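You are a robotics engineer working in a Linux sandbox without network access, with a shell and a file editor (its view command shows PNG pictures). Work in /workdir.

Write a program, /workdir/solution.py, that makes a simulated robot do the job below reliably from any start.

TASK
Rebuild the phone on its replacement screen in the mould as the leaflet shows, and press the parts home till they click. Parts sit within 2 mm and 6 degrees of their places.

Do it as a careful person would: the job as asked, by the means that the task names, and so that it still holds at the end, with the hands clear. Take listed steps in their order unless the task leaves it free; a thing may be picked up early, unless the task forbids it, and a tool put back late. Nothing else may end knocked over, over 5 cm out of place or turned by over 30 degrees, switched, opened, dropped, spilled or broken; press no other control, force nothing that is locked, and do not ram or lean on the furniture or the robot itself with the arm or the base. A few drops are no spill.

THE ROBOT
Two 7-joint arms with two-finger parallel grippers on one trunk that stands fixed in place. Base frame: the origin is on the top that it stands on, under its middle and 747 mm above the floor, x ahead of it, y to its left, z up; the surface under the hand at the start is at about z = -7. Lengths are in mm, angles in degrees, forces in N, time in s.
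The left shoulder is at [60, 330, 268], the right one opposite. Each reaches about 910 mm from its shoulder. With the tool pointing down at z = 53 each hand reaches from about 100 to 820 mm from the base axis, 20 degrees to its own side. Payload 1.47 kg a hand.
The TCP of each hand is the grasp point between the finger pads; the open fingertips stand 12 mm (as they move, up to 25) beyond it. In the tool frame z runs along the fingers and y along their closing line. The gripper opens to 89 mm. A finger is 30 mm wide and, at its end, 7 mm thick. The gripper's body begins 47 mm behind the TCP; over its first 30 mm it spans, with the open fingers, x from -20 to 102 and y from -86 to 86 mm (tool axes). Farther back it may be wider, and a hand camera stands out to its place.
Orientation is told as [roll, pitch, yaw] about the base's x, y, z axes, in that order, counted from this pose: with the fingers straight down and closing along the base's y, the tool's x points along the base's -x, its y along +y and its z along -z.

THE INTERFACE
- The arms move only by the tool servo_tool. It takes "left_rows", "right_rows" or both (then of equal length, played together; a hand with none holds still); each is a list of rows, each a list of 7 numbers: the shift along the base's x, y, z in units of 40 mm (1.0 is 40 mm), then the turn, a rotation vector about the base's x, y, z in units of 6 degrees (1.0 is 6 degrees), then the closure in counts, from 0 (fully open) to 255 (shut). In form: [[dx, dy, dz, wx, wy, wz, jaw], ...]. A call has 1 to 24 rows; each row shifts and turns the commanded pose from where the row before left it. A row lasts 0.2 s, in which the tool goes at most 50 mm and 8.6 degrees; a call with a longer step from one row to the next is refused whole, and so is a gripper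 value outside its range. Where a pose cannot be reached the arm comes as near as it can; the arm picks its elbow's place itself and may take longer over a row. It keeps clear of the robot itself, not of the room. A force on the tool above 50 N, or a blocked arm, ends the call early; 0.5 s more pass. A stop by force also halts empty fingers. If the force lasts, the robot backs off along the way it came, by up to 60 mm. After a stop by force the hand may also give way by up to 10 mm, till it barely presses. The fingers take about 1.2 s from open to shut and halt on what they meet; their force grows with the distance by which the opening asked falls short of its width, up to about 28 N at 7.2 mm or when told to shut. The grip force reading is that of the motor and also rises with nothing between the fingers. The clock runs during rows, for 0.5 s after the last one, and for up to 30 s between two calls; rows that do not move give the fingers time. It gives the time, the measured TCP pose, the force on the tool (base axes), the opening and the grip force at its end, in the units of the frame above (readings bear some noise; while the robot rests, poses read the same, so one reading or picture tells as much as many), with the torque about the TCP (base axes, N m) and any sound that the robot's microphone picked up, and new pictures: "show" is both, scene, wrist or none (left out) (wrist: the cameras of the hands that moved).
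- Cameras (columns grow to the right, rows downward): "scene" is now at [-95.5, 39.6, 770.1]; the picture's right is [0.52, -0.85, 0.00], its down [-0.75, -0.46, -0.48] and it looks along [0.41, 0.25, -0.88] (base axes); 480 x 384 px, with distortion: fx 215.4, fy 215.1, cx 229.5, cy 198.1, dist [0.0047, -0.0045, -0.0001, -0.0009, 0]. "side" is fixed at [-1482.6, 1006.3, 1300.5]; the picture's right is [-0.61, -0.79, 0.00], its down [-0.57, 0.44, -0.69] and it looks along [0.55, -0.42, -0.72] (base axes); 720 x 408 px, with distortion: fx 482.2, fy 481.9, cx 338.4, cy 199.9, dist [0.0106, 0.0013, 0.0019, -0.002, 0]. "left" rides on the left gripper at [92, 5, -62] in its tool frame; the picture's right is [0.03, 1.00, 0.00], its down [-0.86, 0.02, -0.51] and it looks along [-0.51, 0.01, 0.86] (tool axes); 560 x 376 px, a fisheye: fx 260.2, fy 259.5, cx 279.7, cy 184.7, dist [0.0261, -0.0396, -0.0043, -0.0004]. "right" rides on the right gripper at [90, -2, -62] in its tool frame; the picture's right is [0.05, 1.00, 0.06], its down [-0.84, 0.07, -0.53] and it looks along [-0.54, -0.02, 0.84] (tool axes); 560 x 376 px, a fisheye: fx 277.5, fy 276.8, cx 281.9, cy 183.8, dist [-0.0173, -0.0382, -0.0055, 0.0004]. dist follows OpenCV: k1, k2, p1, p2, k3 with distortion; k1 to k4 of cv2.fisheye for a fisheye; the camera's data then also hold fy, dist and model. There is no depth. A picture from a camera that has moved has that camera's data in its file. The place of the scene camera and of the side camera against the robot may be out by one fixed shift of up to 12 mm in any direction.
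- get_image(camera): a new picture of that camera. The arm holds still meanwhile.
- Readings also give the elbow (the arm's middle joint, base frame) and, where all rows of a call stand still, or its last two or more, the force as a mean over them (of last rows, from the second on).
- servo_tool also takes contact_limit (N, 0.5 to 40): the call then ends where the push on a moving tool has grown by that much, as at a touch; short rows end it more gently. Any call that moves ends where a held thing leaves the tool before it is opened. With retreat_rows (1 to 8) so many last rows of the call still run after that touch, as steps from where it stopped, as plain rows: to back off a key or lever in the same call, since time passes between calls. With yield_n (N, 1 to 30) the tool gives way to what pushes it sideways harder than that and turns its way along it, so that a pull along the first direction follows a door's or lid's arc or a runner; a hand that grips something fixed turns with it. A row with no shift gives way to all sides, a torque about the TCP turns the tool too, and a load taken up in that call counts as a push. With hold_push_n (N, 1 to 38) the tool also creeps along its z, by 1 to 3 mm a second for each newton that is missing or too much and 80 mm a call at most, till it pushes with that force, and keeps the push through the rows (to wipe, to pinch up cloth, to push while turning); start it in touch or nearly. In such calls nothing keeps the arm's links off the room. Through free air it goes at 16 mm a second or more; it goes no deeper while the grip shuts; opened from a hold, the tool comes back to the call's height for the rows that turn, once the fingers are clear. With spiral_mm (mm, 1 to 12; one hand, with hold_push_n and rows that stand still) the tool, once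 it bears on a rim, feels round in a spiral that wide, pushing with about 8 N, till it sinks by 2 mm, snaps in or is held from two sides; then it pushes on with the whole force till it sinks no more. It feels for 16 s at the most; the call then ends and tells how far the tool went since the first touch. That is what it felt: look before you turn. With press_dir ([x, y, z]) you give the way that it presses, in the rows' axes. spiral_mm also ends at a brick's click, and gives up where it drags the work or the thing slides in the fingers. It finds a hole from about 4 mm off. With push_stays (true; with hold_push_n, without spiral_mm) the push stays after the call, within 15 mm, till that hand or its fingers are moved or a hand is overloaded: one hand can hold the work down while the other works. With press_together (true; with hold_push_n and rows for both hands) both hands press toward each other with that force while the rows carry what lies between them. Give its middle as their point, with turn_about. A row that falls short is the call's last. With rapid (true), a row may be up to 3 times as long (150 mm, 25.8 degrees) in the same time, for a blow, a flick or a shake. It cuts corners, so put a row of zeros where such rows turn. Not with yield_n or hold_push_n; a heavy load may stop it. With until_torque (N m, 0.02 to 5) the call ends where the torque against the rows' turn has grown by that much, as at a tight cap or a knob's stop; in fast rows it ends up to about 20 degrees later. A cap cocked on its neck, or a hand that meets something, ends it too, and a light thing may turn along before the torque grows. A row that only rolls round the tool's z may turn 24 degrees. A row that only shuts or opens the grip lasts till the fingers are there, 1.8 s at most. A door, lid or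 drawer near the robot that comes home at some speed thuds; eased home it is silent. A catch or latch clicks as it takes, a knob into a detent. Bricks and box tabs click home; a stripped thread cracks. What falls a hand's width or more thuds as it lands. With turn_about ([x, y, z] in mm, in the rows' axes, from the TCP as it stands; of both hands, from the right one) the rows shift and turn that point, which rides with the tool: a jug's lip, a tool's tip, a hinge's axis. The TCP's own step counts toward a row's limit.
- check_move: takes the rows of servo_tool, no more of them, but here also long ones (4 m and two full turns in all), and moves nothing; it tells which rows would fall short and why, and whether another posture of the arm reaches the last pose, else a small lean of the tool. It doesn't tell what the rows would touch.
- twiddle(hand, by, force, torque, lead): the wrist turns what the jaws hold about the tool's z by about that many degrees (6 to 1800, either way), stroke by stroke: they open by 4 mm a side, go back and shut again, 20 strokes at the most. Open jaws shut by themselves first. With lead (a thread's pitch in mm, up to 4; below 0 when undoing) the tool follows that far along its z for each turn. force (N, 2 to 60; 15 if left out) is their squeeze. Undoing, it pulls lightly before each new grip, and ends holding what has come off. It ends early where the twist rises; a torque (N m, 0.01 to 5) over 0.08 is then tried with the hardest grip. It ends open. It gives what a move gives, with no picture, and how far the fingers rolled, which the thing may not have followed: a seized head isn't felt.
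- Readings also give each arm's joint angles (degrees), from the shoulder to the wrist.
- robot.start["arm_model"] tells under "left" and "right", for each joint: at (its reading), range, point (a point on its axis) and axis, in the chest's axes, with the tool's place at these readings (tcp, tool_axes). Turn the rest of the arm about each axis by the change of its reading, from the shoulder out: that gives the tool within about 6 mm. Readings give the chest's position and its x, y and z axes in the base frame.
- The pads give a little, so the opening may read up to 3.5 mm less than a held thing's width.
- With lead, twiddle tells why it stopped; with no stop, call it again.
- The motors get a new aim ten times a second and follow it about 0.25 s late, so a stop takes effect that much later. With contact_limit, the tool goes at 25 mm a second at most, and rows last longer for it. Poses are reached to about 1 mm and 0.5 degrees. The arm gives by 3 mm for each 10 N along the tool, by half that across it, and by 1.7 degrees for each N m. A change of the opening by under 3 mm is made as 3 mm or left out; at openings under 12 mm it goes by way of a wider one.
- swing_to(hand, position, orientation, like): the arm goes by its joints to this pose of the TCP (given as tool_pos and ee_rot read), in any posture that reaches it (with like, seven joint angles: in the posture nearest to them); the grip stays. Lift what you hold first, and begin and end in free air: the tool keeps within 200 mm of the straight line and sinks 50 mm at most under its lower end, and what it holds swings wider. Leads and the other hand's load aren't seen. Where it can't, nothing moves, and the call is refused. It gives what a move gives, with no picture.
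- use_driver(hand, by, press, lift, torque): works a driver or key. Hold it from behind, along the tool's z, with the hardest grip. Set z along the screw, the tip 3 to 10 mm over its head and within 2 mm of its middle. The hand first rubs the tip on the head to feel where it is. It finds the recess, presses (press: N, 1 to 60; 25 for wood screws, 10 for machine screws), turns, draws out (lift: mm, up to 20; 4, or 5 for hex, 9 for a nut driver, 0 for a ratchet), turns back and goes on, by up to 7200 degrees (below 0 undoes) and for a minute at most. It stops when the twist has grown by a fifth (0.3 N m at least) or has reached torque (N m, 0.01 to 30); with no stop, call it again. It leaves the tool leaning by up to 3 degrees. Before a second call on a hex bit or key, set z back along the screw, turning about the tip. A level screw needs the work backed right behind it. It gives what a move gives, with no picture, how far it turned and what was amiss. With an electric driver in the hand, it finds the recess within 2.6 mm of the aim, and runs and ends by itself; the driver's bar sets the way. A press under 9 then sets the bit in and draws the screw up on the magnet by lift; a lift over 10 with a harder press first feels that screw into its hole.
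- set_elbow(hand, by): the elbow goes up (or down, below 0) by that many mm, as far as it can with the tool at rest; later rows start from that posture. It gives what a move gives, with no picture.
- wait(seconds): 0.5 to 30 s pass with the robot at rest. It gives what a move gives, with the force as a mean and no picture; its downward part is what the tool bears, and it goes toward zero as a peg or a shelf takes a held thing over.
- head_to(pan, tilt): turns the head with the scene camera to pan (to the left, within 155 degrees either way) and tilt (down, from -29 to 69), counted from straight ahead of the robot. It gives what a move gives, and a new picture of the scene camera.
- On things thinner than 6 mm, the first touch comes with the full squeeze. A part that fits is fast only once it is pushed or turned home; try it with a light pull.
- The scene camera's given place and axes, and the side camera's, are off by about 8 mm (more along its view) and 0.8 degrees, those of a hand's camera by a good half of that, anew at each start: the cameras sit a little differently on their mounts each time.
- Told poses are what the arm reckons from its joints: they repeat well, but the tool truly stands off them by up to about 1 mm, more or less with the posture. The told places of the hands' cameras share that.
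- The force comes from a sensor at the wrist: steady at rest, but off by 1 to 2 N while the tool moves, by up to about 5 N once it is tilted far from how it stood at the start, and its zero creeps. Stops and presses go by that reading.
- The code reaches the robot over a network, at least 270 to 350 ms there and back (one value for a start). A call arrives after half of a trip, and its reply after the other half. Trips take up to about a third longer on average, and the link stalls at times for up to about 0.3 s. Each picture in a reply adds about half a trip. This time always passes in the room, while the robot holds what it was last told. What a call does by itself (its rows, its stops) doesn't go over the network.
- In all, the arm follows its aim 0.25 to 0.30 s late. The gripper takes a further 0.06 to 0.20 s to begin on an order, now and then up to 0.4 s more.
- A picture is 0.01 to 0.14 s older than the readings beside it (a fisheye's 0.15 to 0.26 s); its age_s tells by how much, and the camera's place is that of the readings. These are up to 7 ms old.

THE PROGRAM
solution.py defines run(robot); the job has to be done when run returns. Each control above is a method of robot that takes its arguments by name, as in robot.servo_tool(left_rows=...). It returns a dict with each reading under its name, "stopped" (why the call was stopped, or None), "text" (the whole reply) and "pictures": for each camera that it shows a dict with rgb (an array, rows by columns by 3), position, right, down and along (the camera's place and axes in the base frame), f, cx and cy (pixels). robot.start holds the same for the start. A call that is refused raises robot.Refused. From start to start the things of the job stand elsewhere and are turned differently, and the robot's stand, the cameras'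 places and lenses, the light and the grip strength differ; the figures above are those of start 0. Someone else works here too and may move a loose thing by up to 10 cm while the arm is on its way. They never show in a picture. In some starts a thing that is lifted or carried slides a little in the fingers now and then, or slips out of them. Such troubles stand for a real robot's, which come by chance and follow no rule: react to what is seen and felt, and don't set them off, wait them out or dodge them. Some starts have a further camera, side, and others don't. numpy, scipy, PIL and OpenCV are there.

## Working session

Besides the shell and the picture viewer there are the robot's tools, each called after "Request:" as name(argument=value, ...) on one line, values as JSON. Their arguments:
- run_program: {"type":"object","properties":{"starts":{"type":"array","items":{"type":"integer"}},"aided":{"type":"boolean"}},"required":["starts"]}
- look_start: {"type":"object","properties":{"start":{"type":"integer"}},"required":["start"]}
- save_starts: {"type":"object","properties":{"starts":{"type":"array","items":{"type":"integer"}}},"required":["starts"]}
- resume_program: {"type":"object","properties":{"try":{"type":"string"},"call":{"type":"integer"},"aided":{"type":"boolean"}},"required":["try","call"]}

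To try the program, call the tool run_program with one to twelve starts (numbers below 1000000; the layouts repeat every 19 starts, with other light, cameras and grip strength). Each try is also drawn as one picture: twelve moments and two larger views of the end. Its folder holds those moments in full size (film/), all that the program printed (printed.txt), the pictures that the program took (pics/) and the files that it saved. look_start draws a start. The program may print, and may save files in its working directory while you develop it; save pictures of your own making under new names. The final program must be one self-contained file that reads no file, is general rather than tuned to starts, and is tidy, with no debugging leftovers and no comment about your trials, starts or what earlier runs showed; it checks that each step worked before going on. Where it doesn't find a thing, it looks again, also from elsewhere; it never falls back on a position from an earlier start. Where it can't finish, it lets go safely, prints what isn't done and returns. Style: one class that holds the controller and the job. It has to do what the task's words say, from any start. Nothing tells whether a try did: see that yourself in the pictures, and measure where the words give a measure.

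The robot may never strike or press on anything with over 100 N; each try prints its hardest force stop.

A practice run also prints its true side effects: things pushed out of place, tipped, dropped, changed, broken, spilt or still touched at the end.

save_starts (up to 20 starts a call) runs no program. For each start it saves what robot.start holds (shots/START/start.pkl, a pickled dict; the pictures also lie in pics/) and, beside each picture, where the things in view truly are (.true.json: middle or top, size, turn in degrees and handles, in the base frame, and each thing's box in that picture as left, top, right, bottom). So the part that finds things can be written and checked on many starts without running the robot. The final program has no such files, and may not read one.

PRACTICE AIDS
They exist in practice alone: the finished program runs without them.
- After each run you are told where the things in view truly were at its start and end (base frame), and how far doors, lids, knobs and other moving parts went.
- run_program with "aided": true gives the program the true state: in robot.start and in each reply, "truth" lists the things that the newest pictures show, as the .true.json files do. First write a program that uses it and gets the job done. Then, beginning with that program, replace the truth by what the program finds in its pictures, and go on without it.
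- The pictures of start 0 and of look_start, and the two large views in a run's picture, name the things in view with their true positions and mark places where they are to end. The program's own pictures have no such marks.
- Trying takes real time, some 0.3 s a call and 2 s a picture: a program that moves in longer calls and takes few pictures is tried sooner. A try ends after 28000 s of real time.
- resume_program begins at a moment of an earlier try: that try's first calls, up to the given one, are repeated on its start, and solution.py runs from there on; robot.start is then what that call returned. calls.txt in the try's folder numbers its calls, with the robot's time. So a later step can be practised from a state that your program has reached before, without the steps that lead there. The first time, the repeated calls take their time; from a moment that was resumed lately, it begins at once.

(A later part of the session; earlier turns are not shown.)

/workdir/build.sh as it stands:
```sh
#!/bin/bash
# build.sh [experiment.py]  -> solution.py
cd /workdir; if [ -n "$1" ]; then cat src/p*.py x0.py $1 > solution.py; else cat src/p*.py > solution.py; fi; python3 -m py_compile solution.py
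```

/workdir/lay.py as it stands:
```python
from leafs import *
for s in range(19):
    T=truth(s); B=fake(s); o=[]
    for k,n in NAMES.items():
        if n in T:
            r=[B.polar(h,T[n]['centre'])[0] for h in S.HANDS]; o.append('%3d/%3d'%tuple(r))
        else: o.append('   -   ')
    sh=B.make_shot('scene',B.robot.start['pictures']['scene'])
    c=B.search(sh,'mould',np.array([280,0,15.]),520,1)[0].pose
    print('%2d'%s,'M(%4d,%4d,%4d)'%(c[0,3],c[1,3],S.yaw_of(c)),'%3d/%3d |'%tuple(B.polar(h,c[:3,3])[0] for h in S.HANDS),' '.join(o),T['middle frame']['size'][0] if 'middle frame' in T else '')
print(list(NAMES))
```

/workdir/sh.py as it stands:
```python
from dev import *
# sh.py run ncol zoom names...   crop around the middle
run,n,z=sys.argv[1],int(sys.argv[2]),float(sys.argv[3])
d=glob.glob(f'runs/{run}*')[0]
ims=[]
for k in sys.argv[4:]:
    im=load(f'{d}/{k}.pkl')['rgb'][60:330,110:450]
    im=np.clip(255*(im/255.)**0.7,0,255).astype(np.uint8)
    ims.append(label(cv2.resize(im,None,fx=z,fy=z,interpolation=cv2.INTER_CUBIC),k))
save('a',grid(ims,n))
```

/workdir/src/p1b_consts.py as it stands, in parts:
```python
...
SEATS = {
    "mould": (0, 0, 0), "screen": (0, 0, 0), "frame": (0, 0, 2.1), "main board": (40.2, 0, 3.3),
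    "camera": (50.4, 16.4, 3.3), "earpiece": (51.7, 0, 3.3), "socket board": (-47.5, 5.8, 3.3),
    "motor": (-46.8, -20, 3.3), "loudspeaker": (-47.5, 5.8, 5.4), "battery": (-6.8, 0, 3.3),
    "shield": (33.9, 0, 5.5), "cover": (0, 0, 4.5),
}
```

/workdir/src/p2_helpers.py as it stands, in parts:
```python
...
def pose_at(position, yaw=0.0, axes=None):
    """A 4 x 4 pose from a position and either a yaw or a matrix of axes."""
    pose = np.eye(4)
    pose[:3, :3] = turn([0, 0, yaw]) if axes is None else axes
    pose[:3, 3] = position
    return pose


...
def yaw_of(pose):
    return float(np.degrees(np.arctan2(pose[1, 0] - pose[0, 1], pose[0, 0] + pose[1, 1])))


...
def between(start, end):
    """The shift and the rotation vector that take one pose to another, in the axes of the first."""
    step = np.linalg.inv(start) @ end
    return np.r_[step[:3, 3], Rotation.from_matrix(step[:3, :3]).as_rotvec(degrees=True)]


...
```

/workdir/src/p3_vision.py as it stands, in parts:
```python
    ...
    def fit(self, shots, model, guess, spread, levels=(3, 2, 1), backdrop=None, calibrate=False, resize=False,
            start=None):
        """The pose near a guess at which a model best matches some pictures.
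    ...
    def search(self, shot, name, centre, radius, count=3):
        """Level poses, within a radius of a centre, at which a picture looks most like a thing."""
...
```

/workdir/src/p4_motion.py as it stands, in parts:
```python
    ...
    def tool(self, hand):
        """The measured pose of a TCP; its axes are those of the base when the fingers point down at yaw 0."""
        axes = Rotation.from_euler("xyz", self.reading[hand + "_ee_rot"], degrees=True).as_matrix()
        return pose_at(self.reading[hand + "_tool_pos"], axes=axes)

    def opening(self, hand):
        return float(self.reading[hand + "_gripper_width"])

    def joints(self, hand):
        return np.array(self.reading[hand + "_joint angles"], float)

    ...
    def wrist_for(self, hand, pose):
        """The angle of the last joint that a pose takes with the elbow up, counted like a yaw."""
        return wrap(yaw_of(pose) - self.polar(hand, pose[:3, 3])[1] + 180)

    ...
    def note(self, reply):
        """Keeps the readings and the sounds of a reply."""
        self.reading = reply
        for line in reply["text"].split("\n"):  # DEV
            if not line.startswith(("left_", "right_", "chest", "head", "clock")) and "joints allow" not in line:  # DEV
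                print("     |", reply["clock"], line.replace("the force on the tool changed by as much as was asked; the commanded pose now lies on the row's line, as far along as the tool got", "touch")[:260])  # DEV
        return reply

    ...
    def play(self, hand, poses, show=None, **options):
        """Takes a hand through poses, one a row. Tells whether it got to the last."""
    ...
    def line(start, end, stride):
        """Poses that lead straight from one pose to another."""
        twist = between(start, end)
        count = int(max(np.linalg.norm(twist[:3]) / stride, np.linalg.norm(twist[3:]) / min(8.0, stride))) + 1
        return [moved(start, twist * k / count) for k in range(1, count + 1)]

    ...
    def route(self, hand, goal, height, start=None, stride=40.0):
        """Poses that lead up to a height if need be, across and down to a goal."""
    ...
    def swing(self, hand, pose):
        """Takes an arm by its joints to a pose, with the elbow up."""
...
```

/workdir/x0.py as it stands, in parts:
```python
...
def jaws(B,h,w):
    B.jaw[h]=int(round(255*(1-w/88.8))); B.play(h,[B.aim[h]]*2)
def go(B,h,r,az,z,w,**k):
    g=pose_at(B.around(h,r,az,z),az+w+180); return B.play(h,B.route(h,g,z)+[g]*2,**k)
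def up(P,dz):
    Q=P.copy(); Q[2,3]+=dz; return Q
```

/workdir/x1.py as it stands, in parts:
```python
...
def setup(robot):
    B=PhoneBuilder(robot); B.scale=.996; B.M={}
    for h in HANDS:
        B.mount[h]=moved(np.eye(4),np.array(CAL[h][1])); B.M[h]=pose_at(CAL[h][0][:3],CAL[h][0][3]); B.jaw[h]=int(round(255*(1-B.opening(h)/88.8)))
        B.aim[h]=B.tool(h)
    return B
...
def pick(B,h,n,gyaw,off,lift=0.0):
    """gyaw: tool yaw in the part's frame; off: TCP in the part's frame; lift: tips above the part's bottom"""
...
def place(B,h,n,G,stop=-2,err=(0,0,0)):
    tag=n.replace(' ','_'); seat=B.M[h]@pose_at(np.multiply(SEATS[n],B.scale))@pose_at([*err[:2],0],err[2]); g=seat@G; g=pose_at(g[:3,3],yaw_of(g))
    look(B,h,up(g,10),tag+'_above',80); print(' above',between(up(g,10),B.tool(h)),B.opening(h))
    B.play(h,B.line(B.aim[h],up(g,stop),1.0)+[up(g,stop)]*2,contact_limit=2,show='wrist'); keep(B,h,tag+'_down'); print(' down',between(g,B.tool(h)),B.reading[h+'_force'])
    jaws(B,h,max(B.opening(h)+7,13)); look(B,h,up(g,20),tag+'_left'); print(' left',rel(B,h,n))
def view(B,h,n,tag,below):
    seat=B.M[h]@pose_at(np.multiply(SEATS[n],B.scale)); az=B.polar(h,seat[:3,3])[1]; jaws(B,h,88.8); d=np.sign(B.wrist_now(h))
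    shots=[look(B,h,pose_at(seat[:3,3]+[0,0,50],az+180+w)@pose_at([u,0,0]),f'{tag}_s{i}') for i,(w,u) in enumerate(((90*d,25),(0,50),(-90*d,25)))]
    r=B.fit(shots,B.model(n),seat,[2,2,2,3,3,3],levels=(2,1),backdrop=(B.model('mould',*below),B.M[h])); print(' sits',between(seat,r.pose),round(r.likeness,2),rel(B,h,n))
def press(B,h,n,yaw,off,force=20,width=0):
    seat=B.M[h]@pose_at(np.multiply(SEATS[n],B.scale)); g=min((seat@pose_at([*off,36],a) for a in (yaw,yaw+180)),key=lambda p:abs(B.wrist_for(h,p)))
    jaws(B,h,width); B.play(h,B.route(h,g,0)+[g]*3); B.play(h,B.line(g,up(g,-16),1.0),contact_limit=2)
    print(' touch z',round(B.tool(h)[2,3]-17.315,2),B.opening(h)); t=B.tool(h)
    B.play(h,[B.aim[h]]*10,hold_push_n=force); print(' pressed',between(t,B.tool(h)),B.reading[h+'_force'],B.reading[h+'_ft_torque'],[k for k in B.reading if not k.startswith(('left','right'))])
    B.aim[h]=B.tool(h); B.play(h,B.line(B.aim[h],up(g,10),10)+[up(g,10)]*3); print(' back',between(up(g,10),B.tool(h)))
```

View /workdir/v/a.png

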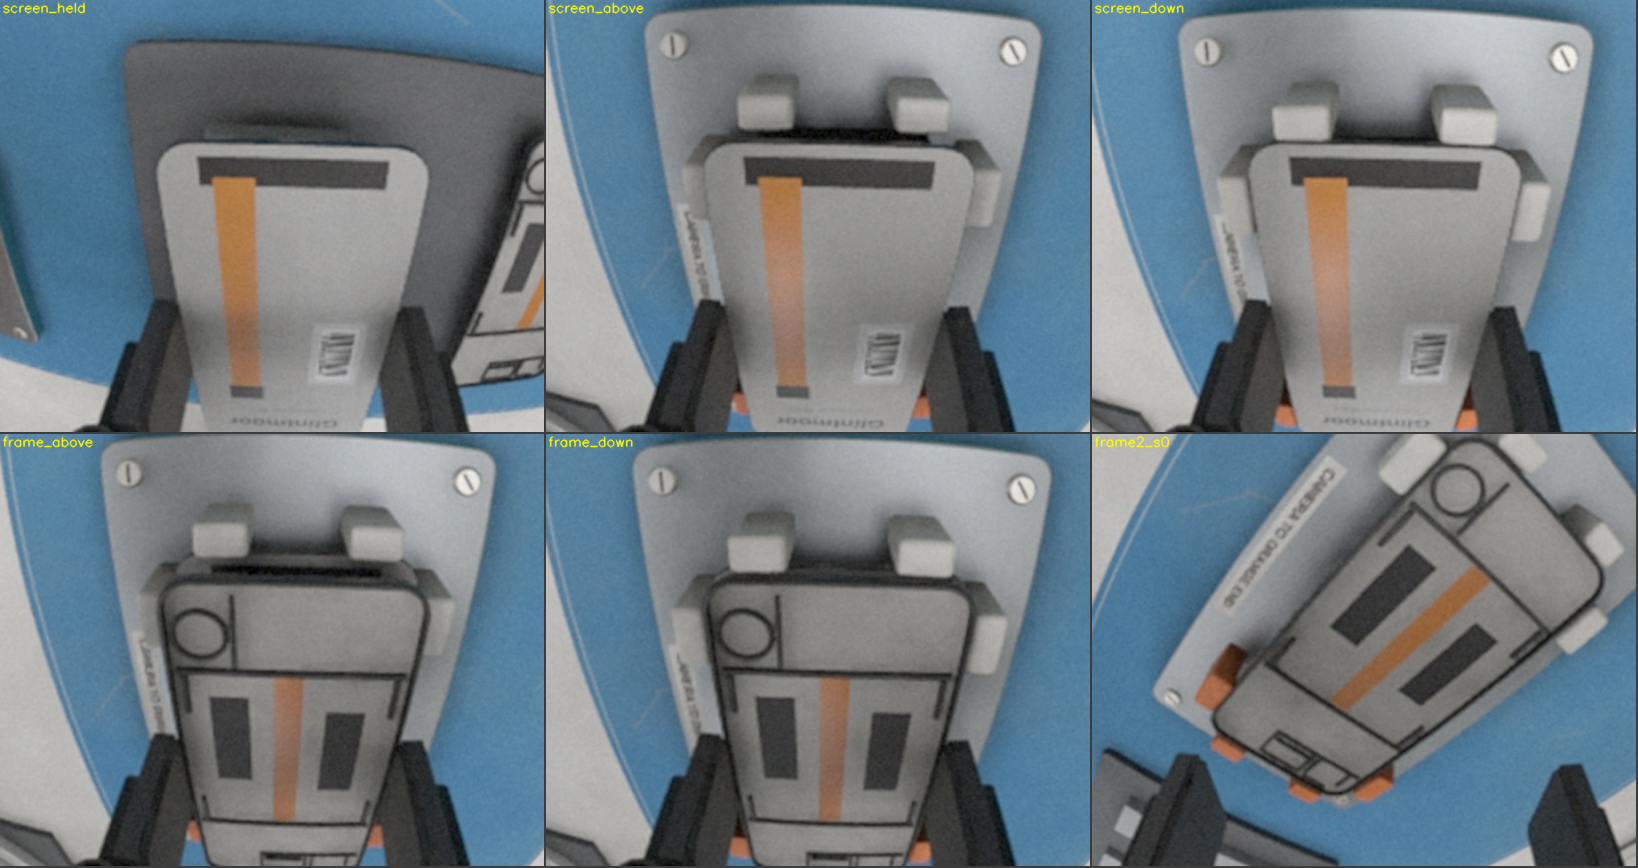

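```bash
cd /workdir && tail -2 runs/011_start2/calls.txt; cat > e9.py <<'E'
def run(robot):
    B=setup(robot); h='right'
    rng=np.random.default_rng(0)
    for k in range(4):
        g=B.M[h]@pose_at([*rng.uniform(-40,40,2),50],180*(abs(B.wrist_for(h,B.M[h]))>90)+rng.uniform(-30,30))
        B.play(h,B.route(h,g,100)+[g]*4); o=[]
        for i in range(5):
            e=between(g,B.tool(h)); o.append(e[[0,1,2,3,4,5]].round(1).tolist())
            B.play(h,[g@np.linalg.inv(B.tool(h))@B.aim[h]]*4)
        print(*o); B.aim[h]=g@np.linalg.inv(B.tool(h))@B.aim[h] if 0 else B.aim[h]
    for f in (28,38):
        press(B,h,'frame',0,(-6,0),f)
    view(B,h,'frame','frame2',('screen',))
E
cat x1.py e9.py > e.py; ./build.sh e.py
```

```text
74 251.5 s servo_tool
75 256.0 s servo_tool
```

Request:
resume_program(try="011_start2", call=75, aided=true)

```text
start 2: the program ran to its end; ended at 353 s after 39 calls; force stops 1, the hardest at 66 N; side effects: none; picture: runs/012_start2/film.png
truly, at the start (base frame, mm): replacement screen middle [301.0, -339.0, 12.0], turned -173.0 degrees; small earpiece middle [330.0, 107.0, 13.0], turned 45.0 degrees; coin motor middle [325.0, 224.0, 13.0], turned 41.0 degrees; middle frame middle [308.0, -434.0, 12.0], turned -173.0 degrees; green main board middle [247.0, 149.0, 12.0], turned 36.0 degrees; square camera middle [380.0, 153.0, 14.0], turned -117.0 degrees; blue socket board middle [280.0, 60.0, 12.0], turned 19.0 degrees; black loudspeaker middle [229.0, 6.0, 13.0], turned 71.0 degrees; flat battery middle [170.0, 77.0, 14.0], turned 47.0 degrees; steel shield middle [284.0, 188.0, 12.0], turned 33.0 degrees; blue rear cover middle [317.0, -525.0, 9.0], turned -176.0 degrees; battery carton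 middle [583.0, 223.0, 90.0], turned -98.0 degrees; battery carton middle [584.0, 232.0, 52.0], turned -104.0 degrees; shell rest middle [307.0, -429.0, 3.0], turned 95.0 degrees; battery carton middle [583.0, 223.0, 15.0], turned -97.0 degrees; leaflet middle [599.0, -155.0, 123.0], turned -90.0 degrees
truly, at the end (base frame, mm): replacement screen middle [302.0, -304.0, 9.0], turned -166.0 degrees; small earpiece middle [330.0, 107.0, 13.0], turned 45.0 degrees; coin motor middle [325.0, 224.0, 13.0], turned 41.0 degrees; middle frame middle [308.0, -434.0, 12.0], turned -173.0 degrees; green main board middle [247.0, 149.0, 12.0], turned 36.0 degrees; square camera middle [380.0, 153.0, 14.0], turned -117.0 degrees; blue socket board middle [280.0, 60.0, 12.0], turned 19.0 degrees; black loudspeaker middle [229.0, 6.0, 13.0], turned 71.0 degrees; flat battery middle [170.0, 77.0, 14.0], turned 47.0 degrees; steel shield middle [284.0, 188.0, 12.0], turned 33.0 degrees; blue rear cover middle [317.0, -525.0, 9.0], turned -176.0 degrees; component rest middle [271.0, 113.0, 4.0], turned 45.0 degrees; shell rest middle [307.0, -429.0, 3.0], turned 95.0 degrees; battery carton middle [583.0, 223.0, 90.0], turned -98.0 degrees; leaflet middle [599.0, -155.0, 123.0], turned -90.0 degrees; battery carton middle [584.0, 232.0, 52.0], turned -104.0 degrees
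.0, 0.3, 0.1] [-0.4, -0.2, 0.2, -0.0, 0.3, 0.1] [0.8, -0.0, 0.1, 0.1, -0.4, 0.1] [-0.5, -0.2, -0.0, -0.3, -0.1, 0.1] [0.1, 0.4, -0.0, -0.0, 0.3, 0.1]
     | 292.9 stops so far: 1, the hardest at 66 N
     | 294.6 stops so far: 1, the hardest at 66 N
     | 296.3 stops so far: 1, the hardest at 66 N
     | 297.9 stops so far: 1, the hardest at 66 N
     | 299.6 stops so far: 1, the hardest at 66 N
     | 301.3 stops so far: 1, the hardest at 66 N
[0.5, 0.2, -0.1, 0.1, 0.2, 0.2] [-0.3, 1.0, 0.1, 0.1, 0.2, 0.1] [0.2, -0.6, -0.0, -0.1, -0.2, -0.4] [0.2, -0.7, -0.0, -0.1, -0.2, 0.2] [-0.4, 0.5, -0.0, 0.1, 0.3, 0.2]
     | 305.1 stops so far: 1, the hardest at 66 N
     | 306.8 stops so far: 1, the hardest at 66 N
     | 308.5 stops so far: 1, the hardest at 66 N
     | 310.2 stops so far: 1, the hardest at 66 N
     | 311.8 stops so far: 1, the hardest at 66 N
     | 313.5 stops so far: 1, the hardest at 66 N
[0.4, 0.5, 0.5, 0.1, 0.2, 0.1] [-0.8, 0.3, -0.7, 0.1, 0.2, 0.1] [0.6, -0.4, 0.1, -0.3, -0.4, 0.1] [0.5, -0.2, 0.1, 0.1, 0.2, 0.1] [-0.4, -0.2, 0.2, 0.1, 0.2, -0.4]
     | 316.0 stops so far: 1, the hardest at 66 N
     | 318.3 stops so far: 1, the hardest at 66 N
     | 322.7 stops so far: 1, the hardest at 66 N
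     | 322.7 stopped in row 17 (right hand): touch
 touch z 23.88 0.0
     | 325.6 stops so far: 1, the hardest at 66 N
 pressed [-0.2  0.1 -0.1 -0.1 -0.3  0. ] [-5.1, -8.7, 28.8] [-0.3, 0.17, -0.01] ['stopped', 'text', 'clock', 'chest position', 'chest axes', 'head pan, tilt', 'stops so far', 'truth', 'pictures']
     | 327.6 stops so far: 1, the hardest at 66 N
 back [ 0.02  0.28 -8.91  0.    0.3  -0.05]
     | 328.9 stops so far: 1, the hardest at 66 N
     | 330.6 stops so far: 1, the hardest at 66 N
     | 333.0 stops so far: 1, the hardest at 66 N
     | 333.0 stopped in row 8 (right hand): touch
 touch z 23.88 0.0
     | 335.9 stops so far: 1, the hardest at 66 N
 pressed [-0.1  0.  -0.1 -0.1 -0.4 -0. ] [-8.0, -11.5, 37.8] [-0.36, 0.1, -0.03] ['stopped', 'text', 'clock', 'chest position', 'chest axes', 'head pan, tilt', 'stops so far', 'truth', 'pictures']
     | 338.0 stops so far: 1, the hardest at 66 N
 back [  0.61  -0.13 -11.91  -0.1    0.2   -0.05]
     | 340.6 stops so far: 1, the hardest at 66 N
     | 343.5 stops so far: 1, the hardest at 66 N
     | 348.0 stops so far: 1, the hardest at 66 N
     | 352.4 stops so far: 1, the hardest at 66 N
 sits [ 0.02  0.33  0.03  0.35  0.09 -0.07] 0.1 ([290.7, 26.5, -5.3], -84, 0, [-7.3, -3.3])
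```

```bash
cd /workdir && head -c 1200 runs/012_start2/printed.txt; sed -n '28,50p' runs/011_start2/calls.txt | cut -c1-160; echo; sed -n '28,80p' runs/012_start2/calls.txt | cut -c1-200 | awk '{printf "%s; ",$0}'
```

```text
     | 265.6 stops so far: 1, the hardest at 66 N
     | 268.4 stops so far: 1, the hardest at 66 N
     | 270.1 stops so far: 1, the hardest at 66 N
     | 271.8 stops so far: 1, the hardest at 66 N
     | 273.5 stops so far: 1, the hardest at 66 N
     | 275.1 stops so far: 1, the hardest at 66 N
     | 276.8 stops so far: 1, the hardest at 66 N
[-0.1, 0.5, 0.7, -0.2, 0.3, 0.1] [-0.1, -0.4, -0.5, -0.1, -0.2, 0.1] [-0.1, 0.0, -0.0, 0.3, 0.4, 0.1] [-0.3, 0.0, -0.0, -0.1, -0.2, -0.4] [0.7, 0.3, -0.1, -0.1, -0.2, 0.1]
     | 281.1 stops so far: 1, the hardest at 66 N
     | 282.8 stops so far: 1, the hardest at 66 N
     | 284.4 stops so far: 1, the hardest at 66 N
     | 286.1 stops so far: 1, the hardest at 66 N
     | 287.8 stops so far: 1, the hardest at 66 N
     | 289.4 stops so far: 1, the hardest at 66 N
[0.2, 0.5, 0.3, -0.0, 0.3, 0.1] [-0.4, -0.2, 0.2, -0.0, 0.3, 0.1] [0.8, -0.0, 0.1, 0.1, -0.4, 0.1] [-0.5, -0.2, -0.0, -0.3, -0.1, 0.1] [0.1, 0.4, -0.0, -0.0, 0.3, 0.1]
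     | 292.9 stops so far: 1, the hardest at 66 N
     | 294.6 stops so far: 1, the hardest at 66 N
     | 296.3 stops so far: 1, the hardest at 66 N
     | 297.9 stops so far: 1, the hardest at 66 N
     | 29928 107.5 s servo_tool
29 113.2 s servo_tool
30 114.3 s servo_tool
31 116.6 s servo_tool
32 117.8 s servo_tool
33 123.5 s servo_tool
34 124.8 s servo_tool
35 129.9 s servo_tool
36 134.8 s servo_tool
37 136.8 s servo_tool
38 138.7 s servo_tool
39 140.8 s servo_tool
40 143.4 s servo_tool
41 145.5 s servo_tool
42 151.0 s servo_tool
43 153.7 s servo_tool
44 155.3 s servo_tool
45 157.2 s servo_tool
46 159.2 s servo_tool
47 162.1 s servo_tool
48 166.6 s servo_tool
49 171.0 s servo_tool
50 173.0 s servo_tool

28 107.5 s servo_tool; 29 113.2 s servo_tool; 30 114.3 s servo_tool; 31 116.6 s servo_tool; 32 117.8 s servo_tool; 33 123.5 s servo_tool; 34 124.8 s servo_tool; 35 129.9 s servo_tool; 36 134.8 s servo_tool; 37 136.8 s servo_tool; 38 138.7 s servo_tool; 39 140.8 s servo_tool; 40 143.4 s servo_tool; 41 145.5 s servo_tool; 42 148.0 s servo_tool; 43 152.1 s servo_tool; 44 154.5 s servo_tool; 45 156.4 s servo_tool; 46 158.3 s servo_tool; 47 161.1 s servo_tool; 48 165.6 s servo_tool; 49 170.1 s servo_tool; 50 172.0 s servo_tool; 51 177.5 s servo_tool; 52 182.4 s servo_tool; 53 187.2 s servo_tool; 54 189.4 s servo_tool; 55 191.3 s servo_tool; 56 193.4 s servo_tool; 57 196.4 s servo_tool; 58 198.7 s servo_tool; 59 204.1 s servo_tool; 60 208.1 s servo_tool; 61 210.6 s servo_tool; 62 212.4 s servo_tool; 63 214.3 s servo_tool; 64 217.2 s servo_tool; 65 221.9 s servo_tool; 66 226.4 s servo_tool; 67 229.6 s servo_tool; 68 234.8 s servo_tool; 69 239.1 s servo_tool; 70 241.8 s servo_tool; 71 243.6 s servo_tool; 72 246.1 s servo_tool; 73 249.0 s servo_tool; 74 255.2 s servo_tool; 75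 259.7 s servo_tool; 76 265.6 s servo_tool; 77 268.4 s servo_tool; 78 270.1 s servo_tool; 79 271.8 s servo_tool; 80 273.5 s servo_tool; 
```

View /workdir/runs/012_start2/film.png

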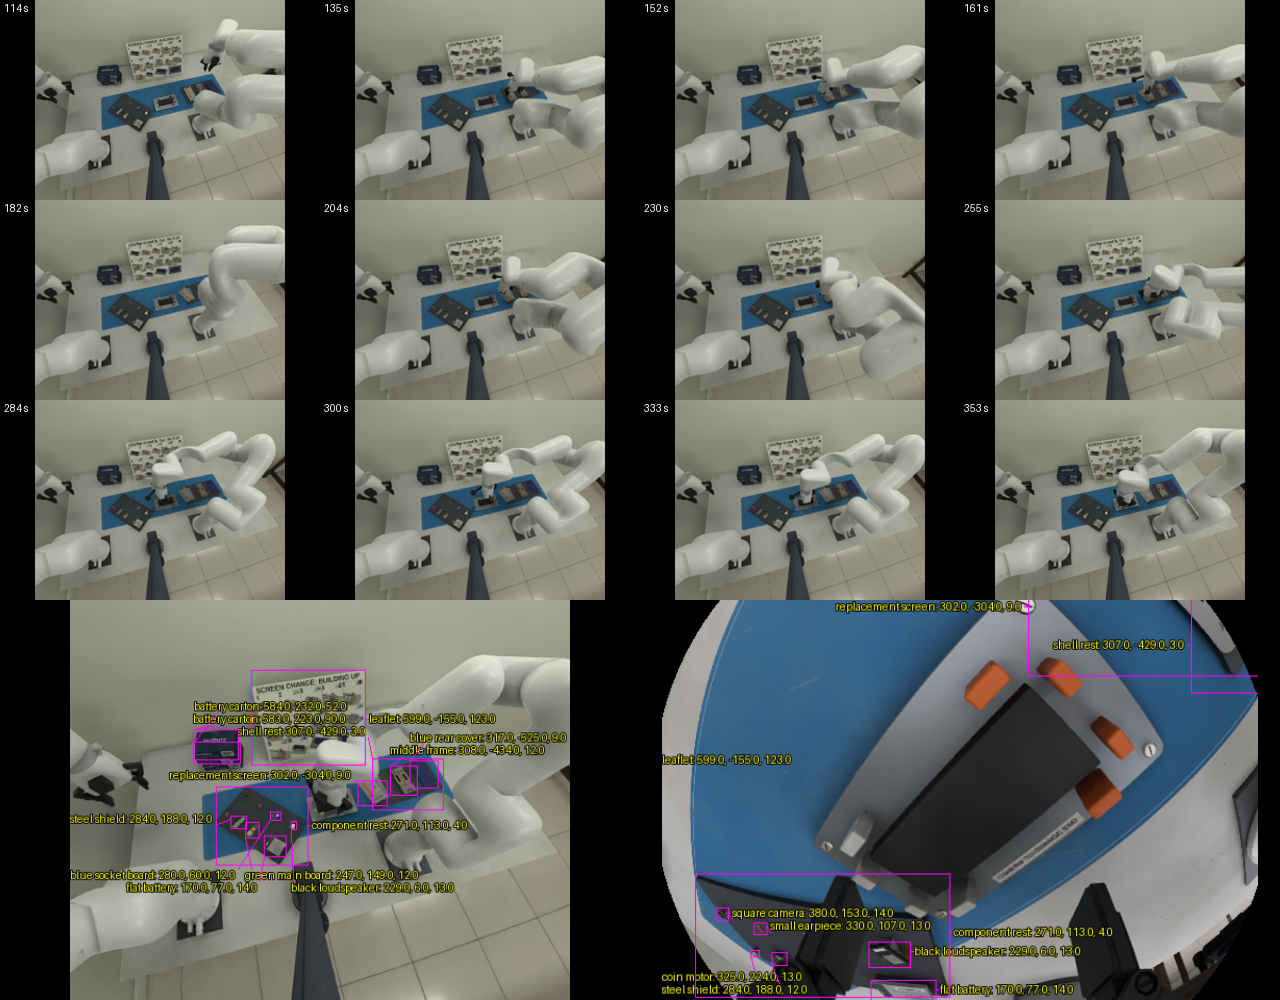

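```bash
cd /workdir && sed -i 's/"chest", "head", "clock")/"chest", "head", "clock", "stops so far")/' src/p4_motion.py && cat > e9.py <<'E'
def run(robot):
    B=setup(robot); h='right'
    g=B.M[h]@pose_at([0,0,50],180*(abs(B.wrist_for(h,B.M[h]))>90)); g=pose_at(g[:3,3],180)
    B.play(h,B.route(h,g,100))
    def e(): return np.r_[B.tool(h)[:3,3]-g[:3,3],between(g,B.tool(h))[3:]].round(1).tolist()
    print('hold'); 
    for i in range(5): print(e(),B.joints(h)); B.play(h,[g]*2)
    print('x')
    for d in list(np.arange(1,7)*.2)+list(np.arange(5,-3,-1)*.2):
        q=g.copy(); q[0,3]+=d; B.play(h,[q]*3); print(round(d,1),e())
    print('yaw')
    for d in list(np.arange(1,6)*.1)+list(np.arange(4,-3,-1)*.1):
        B.play(h,[q@pose_at([0,0,0],d)]*3); print(round(d,1),e()[5],end='; ')
E
cat x1.py e9.py > e.py; ./build.sh e.py
```

```text
(no output)
```

Request:
resume_program(try="010_start2", call=31)

```text
start 2: the program ran to its end; ended at 165 s after 32 calls; force stops 0; side effects: none; picture: runs/013_start2/film.png
truly, at the start (base frame, mm): replacement screen middle [301.0, -339.0, 12.0], turned -173.0 degrees; small earpiece middle [330.0, 107.0, 13.0], turned 45.0 degrees; coin motor middle [325.0, 224.0, 13.0], turned 41.0 degrees; middle frame middle [308.0, -434.0, 12.0], turned -173.0 degrees; green main board middle [247.0, 149.0, 12.0], turned 36.0 degrees; square camera middle [380.0, 153.0, 14.0], turned -117.0 degrees; blue socket board middle [280.0, 60.0, 12.0], turned 19.0 degrees; black loudspeaker middle [229.0, 6.0, 13.0], turned 71.0 degrees; flat battery middle [170.0, 77.0, 14.0], turned 47.0 degrees; steel shield middle [284.0, 188.0, 12.0], turned 33.0 degrees; blue rear cover middle [317.0, -525.0, 9.0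], turned -176.0 degrees; battery carton middle [583.0, 223.0, 90.0], turned -98.0 degrees; battery carton middle [584.0, 232.0, 52.0], turned -104.0 degrees; shell rest middle [307.0, -429.0, 3.0], turned 95.0 degrees; battery carton middle [583.0, 223.0, 15.0], turned -97.0 degrees; leaflet middle [599.0, -155.0, 123.0], turned -90.0 degrees
truly, at the end (base frame, mm): replacement screen middle [301.0, -339.0, 12.0], turned -173.0 degrees; small earpiece middle [330.0, 107.0, 13.0], turned 45.0 degrees; middle frame middle [308.0, -434.0, 12.0], turned -173.0 degrees; green main board middle [247.0, 149.0, 12.0], turned 36.0 degrees; square camera middle [380.0, 153.0, 14.0], turned -117.0 degrees; blue socket board middle [280.0, 60.0, 12.0], turned 19.0 degrees; black loudspeaker middle [229.0, 6.0, 13.0], turned 71.0 degrees; flat battery middle [170.0, 77.0, 14.0], turned 47.0 degrees; steel shield middle [284.0, 188.0, 12.0], turned 33.0 degrees; blue rear cover middle [317.0, -525.0, 9.0], turned -176.0 degrees; component rest middle [271.0, 113.0, 4.0], turned 45.0 degrees; shell rest middle [307.0, -429.0, 3.0], turned 95.0 degrees; leaflet middle [599.0, -155.0, 123.0], turned -90.0 degrees; battery carton middle [583.0, 223.0, 90.0], turned -98.0 degrees; battery carton middle [584.0, 232.0, 52.0], turned -104.0 degrees; battery carton middle [583.0, 223.0, 15.0], turned -97.0 degrees
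hold
[-0.3, 0.4, 0.1, -0.1, 0.1, -0.4] [ -8.5 -27.9  56.8 163.5  38.3  39.1  13.9]
[-0.4, 0.2, 0.3, -0.1, 0.2, -0.4] [ -8.4 -28.1  56.7 163.6  38.4  39.1  13.9]
[-0.4, 0.2, 0.3, -0.1, 0.2, -0.4] [ -8.4 -28.1  56.7 163.6  38.4  39.1  13.9]
[-0.4, 0.2, 0.3, -0.1, 0.2, -0.4] [ -8.4 -28.1  56.7 163.6  38.4  39.1  13.9]
[-0.4, 0.2, 0.3, -0.1, 0.2, -0.4] [ -8.4 -28.1  56.7 163.6  38.4  39.1  13.9]
x
0.2 [-0.4, 0.2, 0.3, -0.1, 0.2, -0.4]
0.4 [0.6, -0.0, 0.2, -0.1, 0.2, -0.4]
0.6 [0.6, -0.1, 0.2, -0.1, 0.2, -0.4]
0.8 [0.6, -0.1, 0.2, -0.1, 0.2, -0.4]
1.0 [0.6, -0.1, 0.2, -0.1, 0.2, -0.4]
1.2 [0.6, -0.1, 0.2, -0.1, 0.2, -0.4]
1.0 [0.6, -0.1, 0.2, -0.1, 0.2, -0.4]
0.8 [0.6, -0.1, 0.2, -0.1, 0.2, -0.4]
0.6 [0.6, -0.1, 0.2, -0.1, 0.2, -0.4]
0.4 [0.6, -0.1, 0.2, -0.1, 0.2, -0.4]
0.2 [0.2, 0.2, 0.3, -0.1, 0.2, -0.4]
0.0 [-0.3, 0.2, -0.0, -0.1, 0.2, -0.4]
-0.2 [-0.3, 0.2, -0.0, -0.1, 0.2, -0.4]
-0.4 [-0.3, 0.2, -0.0, -0.1, 0.2, -0.4]
yaw
0.1 -0.4; 0.2 0.1; 0.3 0.1; 0.4 0.1; 0.5 0.1; 0.4 0.1; 0.3 0.1; 0.2 0.1; 0.1 0.1; 0.0 0.1; -0.1 -0.4; -0.2 -0.4;
```

```bash
cd /workdir && cat > e9.py <<'E'
def run(robot):
    B=setup(robot); h='right'; rng=np.random.default_rng(1)
    go(B,h,320,20,300,0); B.swing(h,B.aim[h]); print(B.joints(h))
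    for k in range(8):
        g=pose_at(B.M[h][:3,3]+[*rng.uniform(-40,40,2),50],220+rng.uniform(-90,90))
        def e(): return np.r_[B.tool(h)[:3,3]-g[:3,3],between(g,B.tool(h))[3:]].round(1)
        B.play(h,B.route(h,up(g,10),100)); q=g.copy(); o=[]
        for i in range(4):
            a=(4,2) if k<4 else (2,1)
            s=pose_at(q[:3,3]+[-a[0],a[0],2*a[0]],yaw_of(q)+2*a[1])
            B.play(h,[s,s,up(q,2*a[0]),up(q,2*a[0]),up(q,a[0]),q,q,q,q]); o.append(e().tolist())
            q=pose_at(q[:3,3]-e()[:3],yaw_of(q)-e()[5])
        print(*o)
E
cat x1.py e9.py > e.py; ./build.sh e.py
```

```text
(no output)
```

Request:
resume_program(try="010_start2", call=31)

```text
start 2: the program ran to its end; ended at 231 s after 42 calls; force stops 0; side effects: none; picture: runs/014_start2/film.png
truly, at the start (base frame, mm): replacement screen middle [301.0, -339.0, 12.0], turned -173.0 degrees; small earpiece middle [330.0, 107.0, 13.0], turned 45.0 degrees; coin motor middle [325.0, 224.0, 13.0], turned 41.0 degrees; middle frame middle [308.0, -434.0, 12.0], turned -173.0 degrees; green main board middle [247.0, 149.0, 12.0], turned 36.0 degrees; square camera middle [380.0, 153.0, 14.0], turned -117.0 degrees; blue socket board middle [280.0, 60.0, 12.0], turned 19.0 degrees; black loudspeaker middle [229.0, 6.0, 13.0], turned 71.0 degrees; flat battery middle [170.0, 77.0, 14.0], turned 47.0 degrees; steel shield middle [284.0, 188.0, 12.0], turned 33.0 degrees; blue rear cover middle [317.0, -525.0, 9.0], turned -176.0 degrees; battery carton middle [583.0, 223.0, 90.0], turned -98.0 degrees; battery carton middle [584.0, 232.0, 52.0], turned -104.0 degrees; shell rest middle [307.0, -429.0, 3.0], turned 95.0 degrees; battery carton middle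 [583.0, 223.0, 15.0], turned -97.0 degrees; leaflet middle [599.0, -155.0, 123.0], turned -90.0 degrees
truly, at the end (base frame, mm): replacement screen middle [301.0, -339.0, 12.0], turned -173.0 degrees; small earpiece middle [330.0, 107.0, 13.0], turned 45.0 degrees; middle frame middle [308.0, -434.0, 12.0], turned -173.0 degrees; green main board middle [247.0, 149.0, 12.0], turned 36.0 degrees; square camera middle [380.0, 153.0, 14.0], turned -117.0 degrees; blue socket board middle [280.0, 60.0, 12.0], turned 19.0 degrees; black loudspeaker middle [229.0, 6.0, 13.0], turned 71.0 degrees; flat battery middle [170.0, 77.0, 14.0], turned 47.0 degrees; steel shield middle [284.0, 188.0, 12.0], turned 33.0 degrees; blue rear cover middle [317.0, -525.0, 9.0], turned -176.0 degrees; component rest middle [271.0, 113.0, 4.0], turned 45.0 degrees; shell rest middle [307.0, -429.0, 3.0], turned 95.0 degrees; battery carton middle [583.0, 223.0, 90.0], turned -98.0 degrees; leaflet middle [599.0, -155.0, 123.0], turned -90.0 degrees; battery carton middle [584.0, 232.0, 52.0], turned -104.0 degrees; battery carton middle [583.0, 223.0, 15.0], turned -97.0 degrees
[ 19.7 -31.2   0.3 133.8   0.2  77.6  -0.3]
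[-0.1, 0.4, 0.2, 0.0, 0.0, -0.0] [0.5, -0.7, -0.2, -0.1, 0.1, 0.1] [-0.1, 0.1, -0.3, -0.1, 0.2, 0.1] [-0.1, 0.3, 0.5, -0.1, 0.0, -0.3]
[0.4, -0.2, 0.4, 0.0, -0.1, 0.1] [-0.4, 0.3, -0.4, 0.1, -0.1, -0.1] [0.1, 0.0, -0.0, 0.1, 0.0, 0.1] [-0.2, 0.1, -0.0, 0.1, 0.1, -0.2]
[-0.1, 0.1, -0.0, 0.1, 0.1, 0.1] [0.3, -0.3, -0.1, 0.2, 0.2, 0.1] [-0.1, 0.1, 0.3, -0.2, 0.1, -0.2] [-0.3, 0.2, -0.2, -0.1, 0.2, 0.2]
[0.1, -0.2, 0.2, -0.0, 0.1, 0.1] [-0.4, 0.2, -0.2, 0.0, 0.2, -0.3] [0.4, 0.1, -0.6, 0.2, 0.0, 0.5] [0.1, -0.3, 0.7, 0.1, 0.1, 0.0]
[-0.1, 0.5, 0.1, 0.1, 0.0, 0.0] [-0.0, 0.2, -0.1, 0.1, 0.1, -0.1] [-0.1, -0.9, 0.1, 0.1, 0.2, 0.3] [0.2, 0.7, 0.4, 0.2, 0.1, -0.1]
[0.2, 0.8, 0.6, -0.1, -0.0, 0.2] [-0.4, -0.0, -0.5, 0.0, 0.0, 0.0] [-0.0, -0.2, -0.1, 0.0, 0.0, -0.2] [-0.3, 0.1, 0.1, 0.0, 0.1, -0.1]
[0.3, 0.4, -0.0, 0.0, 0.0, 0.1] [-0.0, -0.1, 0.5, -0.0, 0.1, 0.1] [0.1, 0.2, -0.2, 0.0, 0.1, -0.1] [-0.1, 0.1, -0.2, 0.1, 0.1, -0.2]
[0.0, 0.5, -0.0, 0.0, -0.1, 0.2] [0.1, -0.0, -0.0, -0.0, -0.1, -0.2] [-0.1, 0.2, -0.1, 0.1, -0.1, 0.3] [-0.2, -0.1, 0.4, 0.1, -0.1, 0.1]
```

```bash
cd /workdir
python3 - <<'E'
s=open('/workdir/x1.py').read()
i=s.index('def press(')
s=s[:i]+'''def press(B,h,n,yaw,off,forces=(5,10,15,20,25,30,35,38),width=0):
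    seat=B.M[h]@pose_at(np.multiply(SEATS[n],B.scale)); g=min((seat@pose_at([*off,36],a) for a in (yaw,yaw+180)),key=lambda p:abs(B.wrist_for(h,p)))
    jaws(B,h,width); B.play(h,B.route(h,g,0)+[g]*3); B.play(h,B.line(g,up(g,-16),1.0),contact_limit=2)
    print(' touch z',round(B.tool(h)[2,3]-17.315-23.9,2),end=' '); t=B.tool(h)
    for f in forces:
        B.play(h,[B.aim[h]]*6,hold_push_n=f); print(f,round(between(t,B.tool(h))[2],1),B.reading[h+'_force'][2],end='; ')
        if 'click' in B.reading['text']: print([k for k in B.reading if not k.startswith(('left','right'))][3:]); break
    B.aim[h]=B.tool(h); B.play(h,B.line(B.aim[h],up(g,20),10)+[up(g,20)]*3); B.aim[h]=B.tool(h)
'''
open('/workdir/x1.py','w').write(s)
E
cat > e8.py <<'E'
def run(robot):
    B=setup(robot); h='right'
    go(B,h,320,20,300,0); B.swing(h,B.aim[h])
    G=pick(B,h,'screen',0,(0,0),-0.7); place(B,h,'screen',G); press(B,h,'screen',0,(0,0),(10,25,38))
    G=pick(B,h,'frame',0,(0,0),-0.3); place(B,h,'frame',G)
    press(B,h,'frame',0,(-6,0)); view(B,h,'frame','frame2',('screen',))
    go(B,h,320,-20,200,0); h='left'
    G=pick(B,h,'main board',90,(0,-9),0); place(B,h,'main board',G); view(B,h,'main board','main',('screen','frame'))
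    press(B,h,'main board',90,(-6,0)); view(B,h,'main board','main2',('screen','frame'))
E
cat x1.py e8.py > e.py; ./build.sh e.py
```

```text
(no output)
```

Request:
resume_program(try="010_start2", call=31, aided=true)

```text
start 2: the program ran to its end; ended at 391 s after 93 calls; force stops 1, the hardest at 50 N; side effects: none; picture: runs/015_start2/film.png
truly, at the start (base frame, mm): replacement screen middle [301.0, -339.0, 12.0], turned -173.0 degrees; small earpiece middle [330.0, 107.0, 13.0], turned 45.0 degrees; coin motor middle [325.0, 224.0, 13.0], turned 41.0 degrees; middle frame middle [308.0, -434.0, 12.0], turned -173.0 degrees; green main board middle [247.0, 149.0, 12.0], turned 36.0 degrees; square camera middle [380.0, 153.0, 14.0], turned -117.0 degrees; blue socket board middle [280.0, 60.0, 12.0], turned 19.0 degrees; black loudspeaker middle [229.0, 6.0, 13.0], turned 71.0 degrees; flat battery middle [170.0, 77.0, 14.0], turned 47.0 degrees; steel shield middle [284.0, 188.0, 12.0], turned 33.0 degrees; blue rear cover middle [317.0, -525.0, 9.0], turned -176.0 degrees; battery carton middle [583.0, 223.0, 90.0], turned -98.0 degrees; battery carton middle [584.0, 232.0, 52.0], turned -104.0 degrees; shell rest middle [307.0, -429.0, 3.0], turned 95.0 degrees; battery carton middle [583.0, 223.0, 15.0], turned -97.0 degrees; leaflet middle [599.0, -155.0, 123.0], turned -90.0 degrees
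truly, at the end (base frame, mm): replacement screen middle [277.0, -144.0, 18.0], turned -89.0 degrees; small earpiece middle [330.0, 107.0, 13.0], turned 45.0 degrees; coin motor middle [325.0, 224.0, 13.0], turned 41.0 degrees; middle frame middle [308.0, -302.0, 10.0], turned -135.0 degrees; green main board middle [277.0, -190.0, 22.0], turned 102.0 degrees; square camera middle [379.0, 153.0, 14.0], turned -117.0 degrees; blue socket board middle [279.0, 60.0, 12.0], turned 19.0 degrees; black loudspeaker middle [229.0, 6.0, 13.0], turned 71.0 degrees; flat battery middle [170.0, 77.0, 14.0], turned 47.0 degrees; steel shield middle [284.0, 188.0, 12.0], turned 33.0 degrees; blue rear cover middle [317.0, -525.0, 9.0], turned -176.0 degrees; shell rest middle [307.0, -429.0, 3.0], turned 95.0 degrees; leaflet middle [599.0, -155.0, 123.0], turned -90.0 degrees; component rest middle [271.0, 113.0, 4.0], turned 45.0 degrees
.08]
 held [-0.11  0.34 -0.   -0.   -0.    0.12] 0.79 0.9848964810371399 57.3
 G [0.21, -0.34, 20.61, -0.0, 0.0, -0.04]
 above [-0.2   0.2  -0.32  0.1  -0.1  -0.31] 57.3
     | 161.1 stopped in row 14 (right hand): touch
 down [ 0.01  0.4  -0.02  0.1  -0.   -0.31] [0.4, 0.0, 0.5]
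 left ([0.1, -0.1, 0.7], -1, 0, [-0.3, 1.7])
     | 172.3 stopped in row 13 (right hand): touch
 touch z 2.58 10 -0.2 9.5; 25 -0.5 23.8; 38 -0.6 38.6;      | 179.7 stopped in row 2 (right hand): the force on the tool passed its limit at 50 N (the readings are from after the stop); the commanded pose is now the measured one
frame found [ 307.8  -434.22   10.22    0.      0.   -173.  ] 0.86 [0.09 0.09 0.1 ] guess [ 308. -434.   11.    0.    0. -173.]
 down [ 0.17  0.56 -0.46 -0.2  -0.1   0.1 ]
 grip 56.8 56.8 27.2 [-0.3, 0.1, 0.2] [ 0.07  0.57 -0.26 -0.2  -0.1   0.1 ]
 held [-0.03  0.44 -0.    0.   -0.    0.32] 0.82 0.9806778430938721 56.8
 G [0.1, 0.13, 20.88, -0.2, -0.1, -0.21]
     | 216.1 stopped in row 10 (right hand): the held thing left the tool; the commanded pose is now the measured one
 above [124.57  23.02  29.52  -0.16   0.16 -34.94] 8.7
     | 246.2 stopped in row 4 (right hand): touch
 down [14.42  0.12  3.72 -0.19  0.21 -3.04] [0.7, 0.0, 0.2]
 left ([158.7, 29.0, -7.3], -46, 12, [-22.3, 7.7])
     | 256.9 stopped in row 14 (right hand): touch
 touch z 2.39 5 -0.2 5.6; 10 -0.3 11.4; 15 -0.3 14.7; 20 -0.4 20.3; 25 -0.5 26.2; 30 -0.5 29.4; 35 -0.7 35.1; 38 -0.7 38.0;  sits [ 0.07  0.41 -3.12 -0.15  0.15 -0.04] 0.06 ([158.7, 29.0, -7.3], -46, 12, [-22.3, 7.7])
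main board found [248.19 148.72  10.99  -0.    -0.    35.91] 0.79 [0.11 0.11 0.21] guess [247. 149.  11.   0.   0.  36.]
 down [ 0.88 -0.43  0.31  0.   -0.1   0.19]
 grip 31.1 8.7 29.1 [-1.9, -0.4, 10.2] [-0.11 -0.95  3.91 -0.3   0.1   0.19]
 held [ 0.36  1.03  0.   -0.   -0.   -0.03] -0.04 0.19031058251857758 2.3
 G [0.6, -10.14, 28.51, -0.3, 0.1, 90.22]
 above [-0.33 -0.92  8.39 -0.5   0.1  -0.01] 2.3
     | 331.9 stopped in row 3 (left hand): touch
 down [-0.41  0.18 18.19 -0.5   0.1  -0.11] [0.0, 0.1, 0.7]
 left ([42.0, 1.8, 12.7], -124, 101, [-10.3, 35.7])
 sits [-1.37  0.02 -1.09 -1.1   0.41  1.71] 0.12 ([44.0, -0.2, 4.7], -166, 167, [-1.3, 10.7])
     | 358.2 stopped in row 14 (left hand): touch
 touch z 4.78 5 -0.8 4.6; 10 -1.1 9.8; 15 -1.3 14.3; 20 -1.4 19.4; 25 -1.5 25.1; 30 -1.6 29.1; 35 -1.4 34.8; 38 -1.5 38.0;  sits [-0.39  0.35 -0.45 -0.6   1.89  1.05] 0.14 ([46.0, -0.2, 4.7], -169, 167, [-1.3, 10.7])
```

```bash
cd /workdir && sed -n '52,72p' runs/015_start2/calls.txt | awk '{printf "%s %s; ",$1,$2}'; cat > e8.py <<'E'
def run(robot):
    B=setup(robot); h='right'; B.jaw[h]=255
    if B.opening(h)<50: return print('lost')
    place(B,h,'frame',pose_at([0.1,0.13,20.88],-.21))
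    press(B,h,'frame',0,(-6,0),(10,15,20,25,30,35)); view(B,h,'frame','frame2',('screen',))
E
cat x1.py e8.py > e.py; ./build.sh e.py; python3 sh.py 015 3 1.6 main_board_v0 main_board_v2 main_board_grip
```

```text
52 176.5; 53 178.5; 54 179.7; 55 182.2; 56 187.8; 57 192.3; 58 197.2; 59 202.0; 60 204.2; 61 206.1; 62 208.2; 63 210.9; 64 212.9; 65 216.1; 66 222.0; 67 227.6; 68 233.3; 69 239.0; 70 244.7; 71 246.2; 72 247.9; 
```

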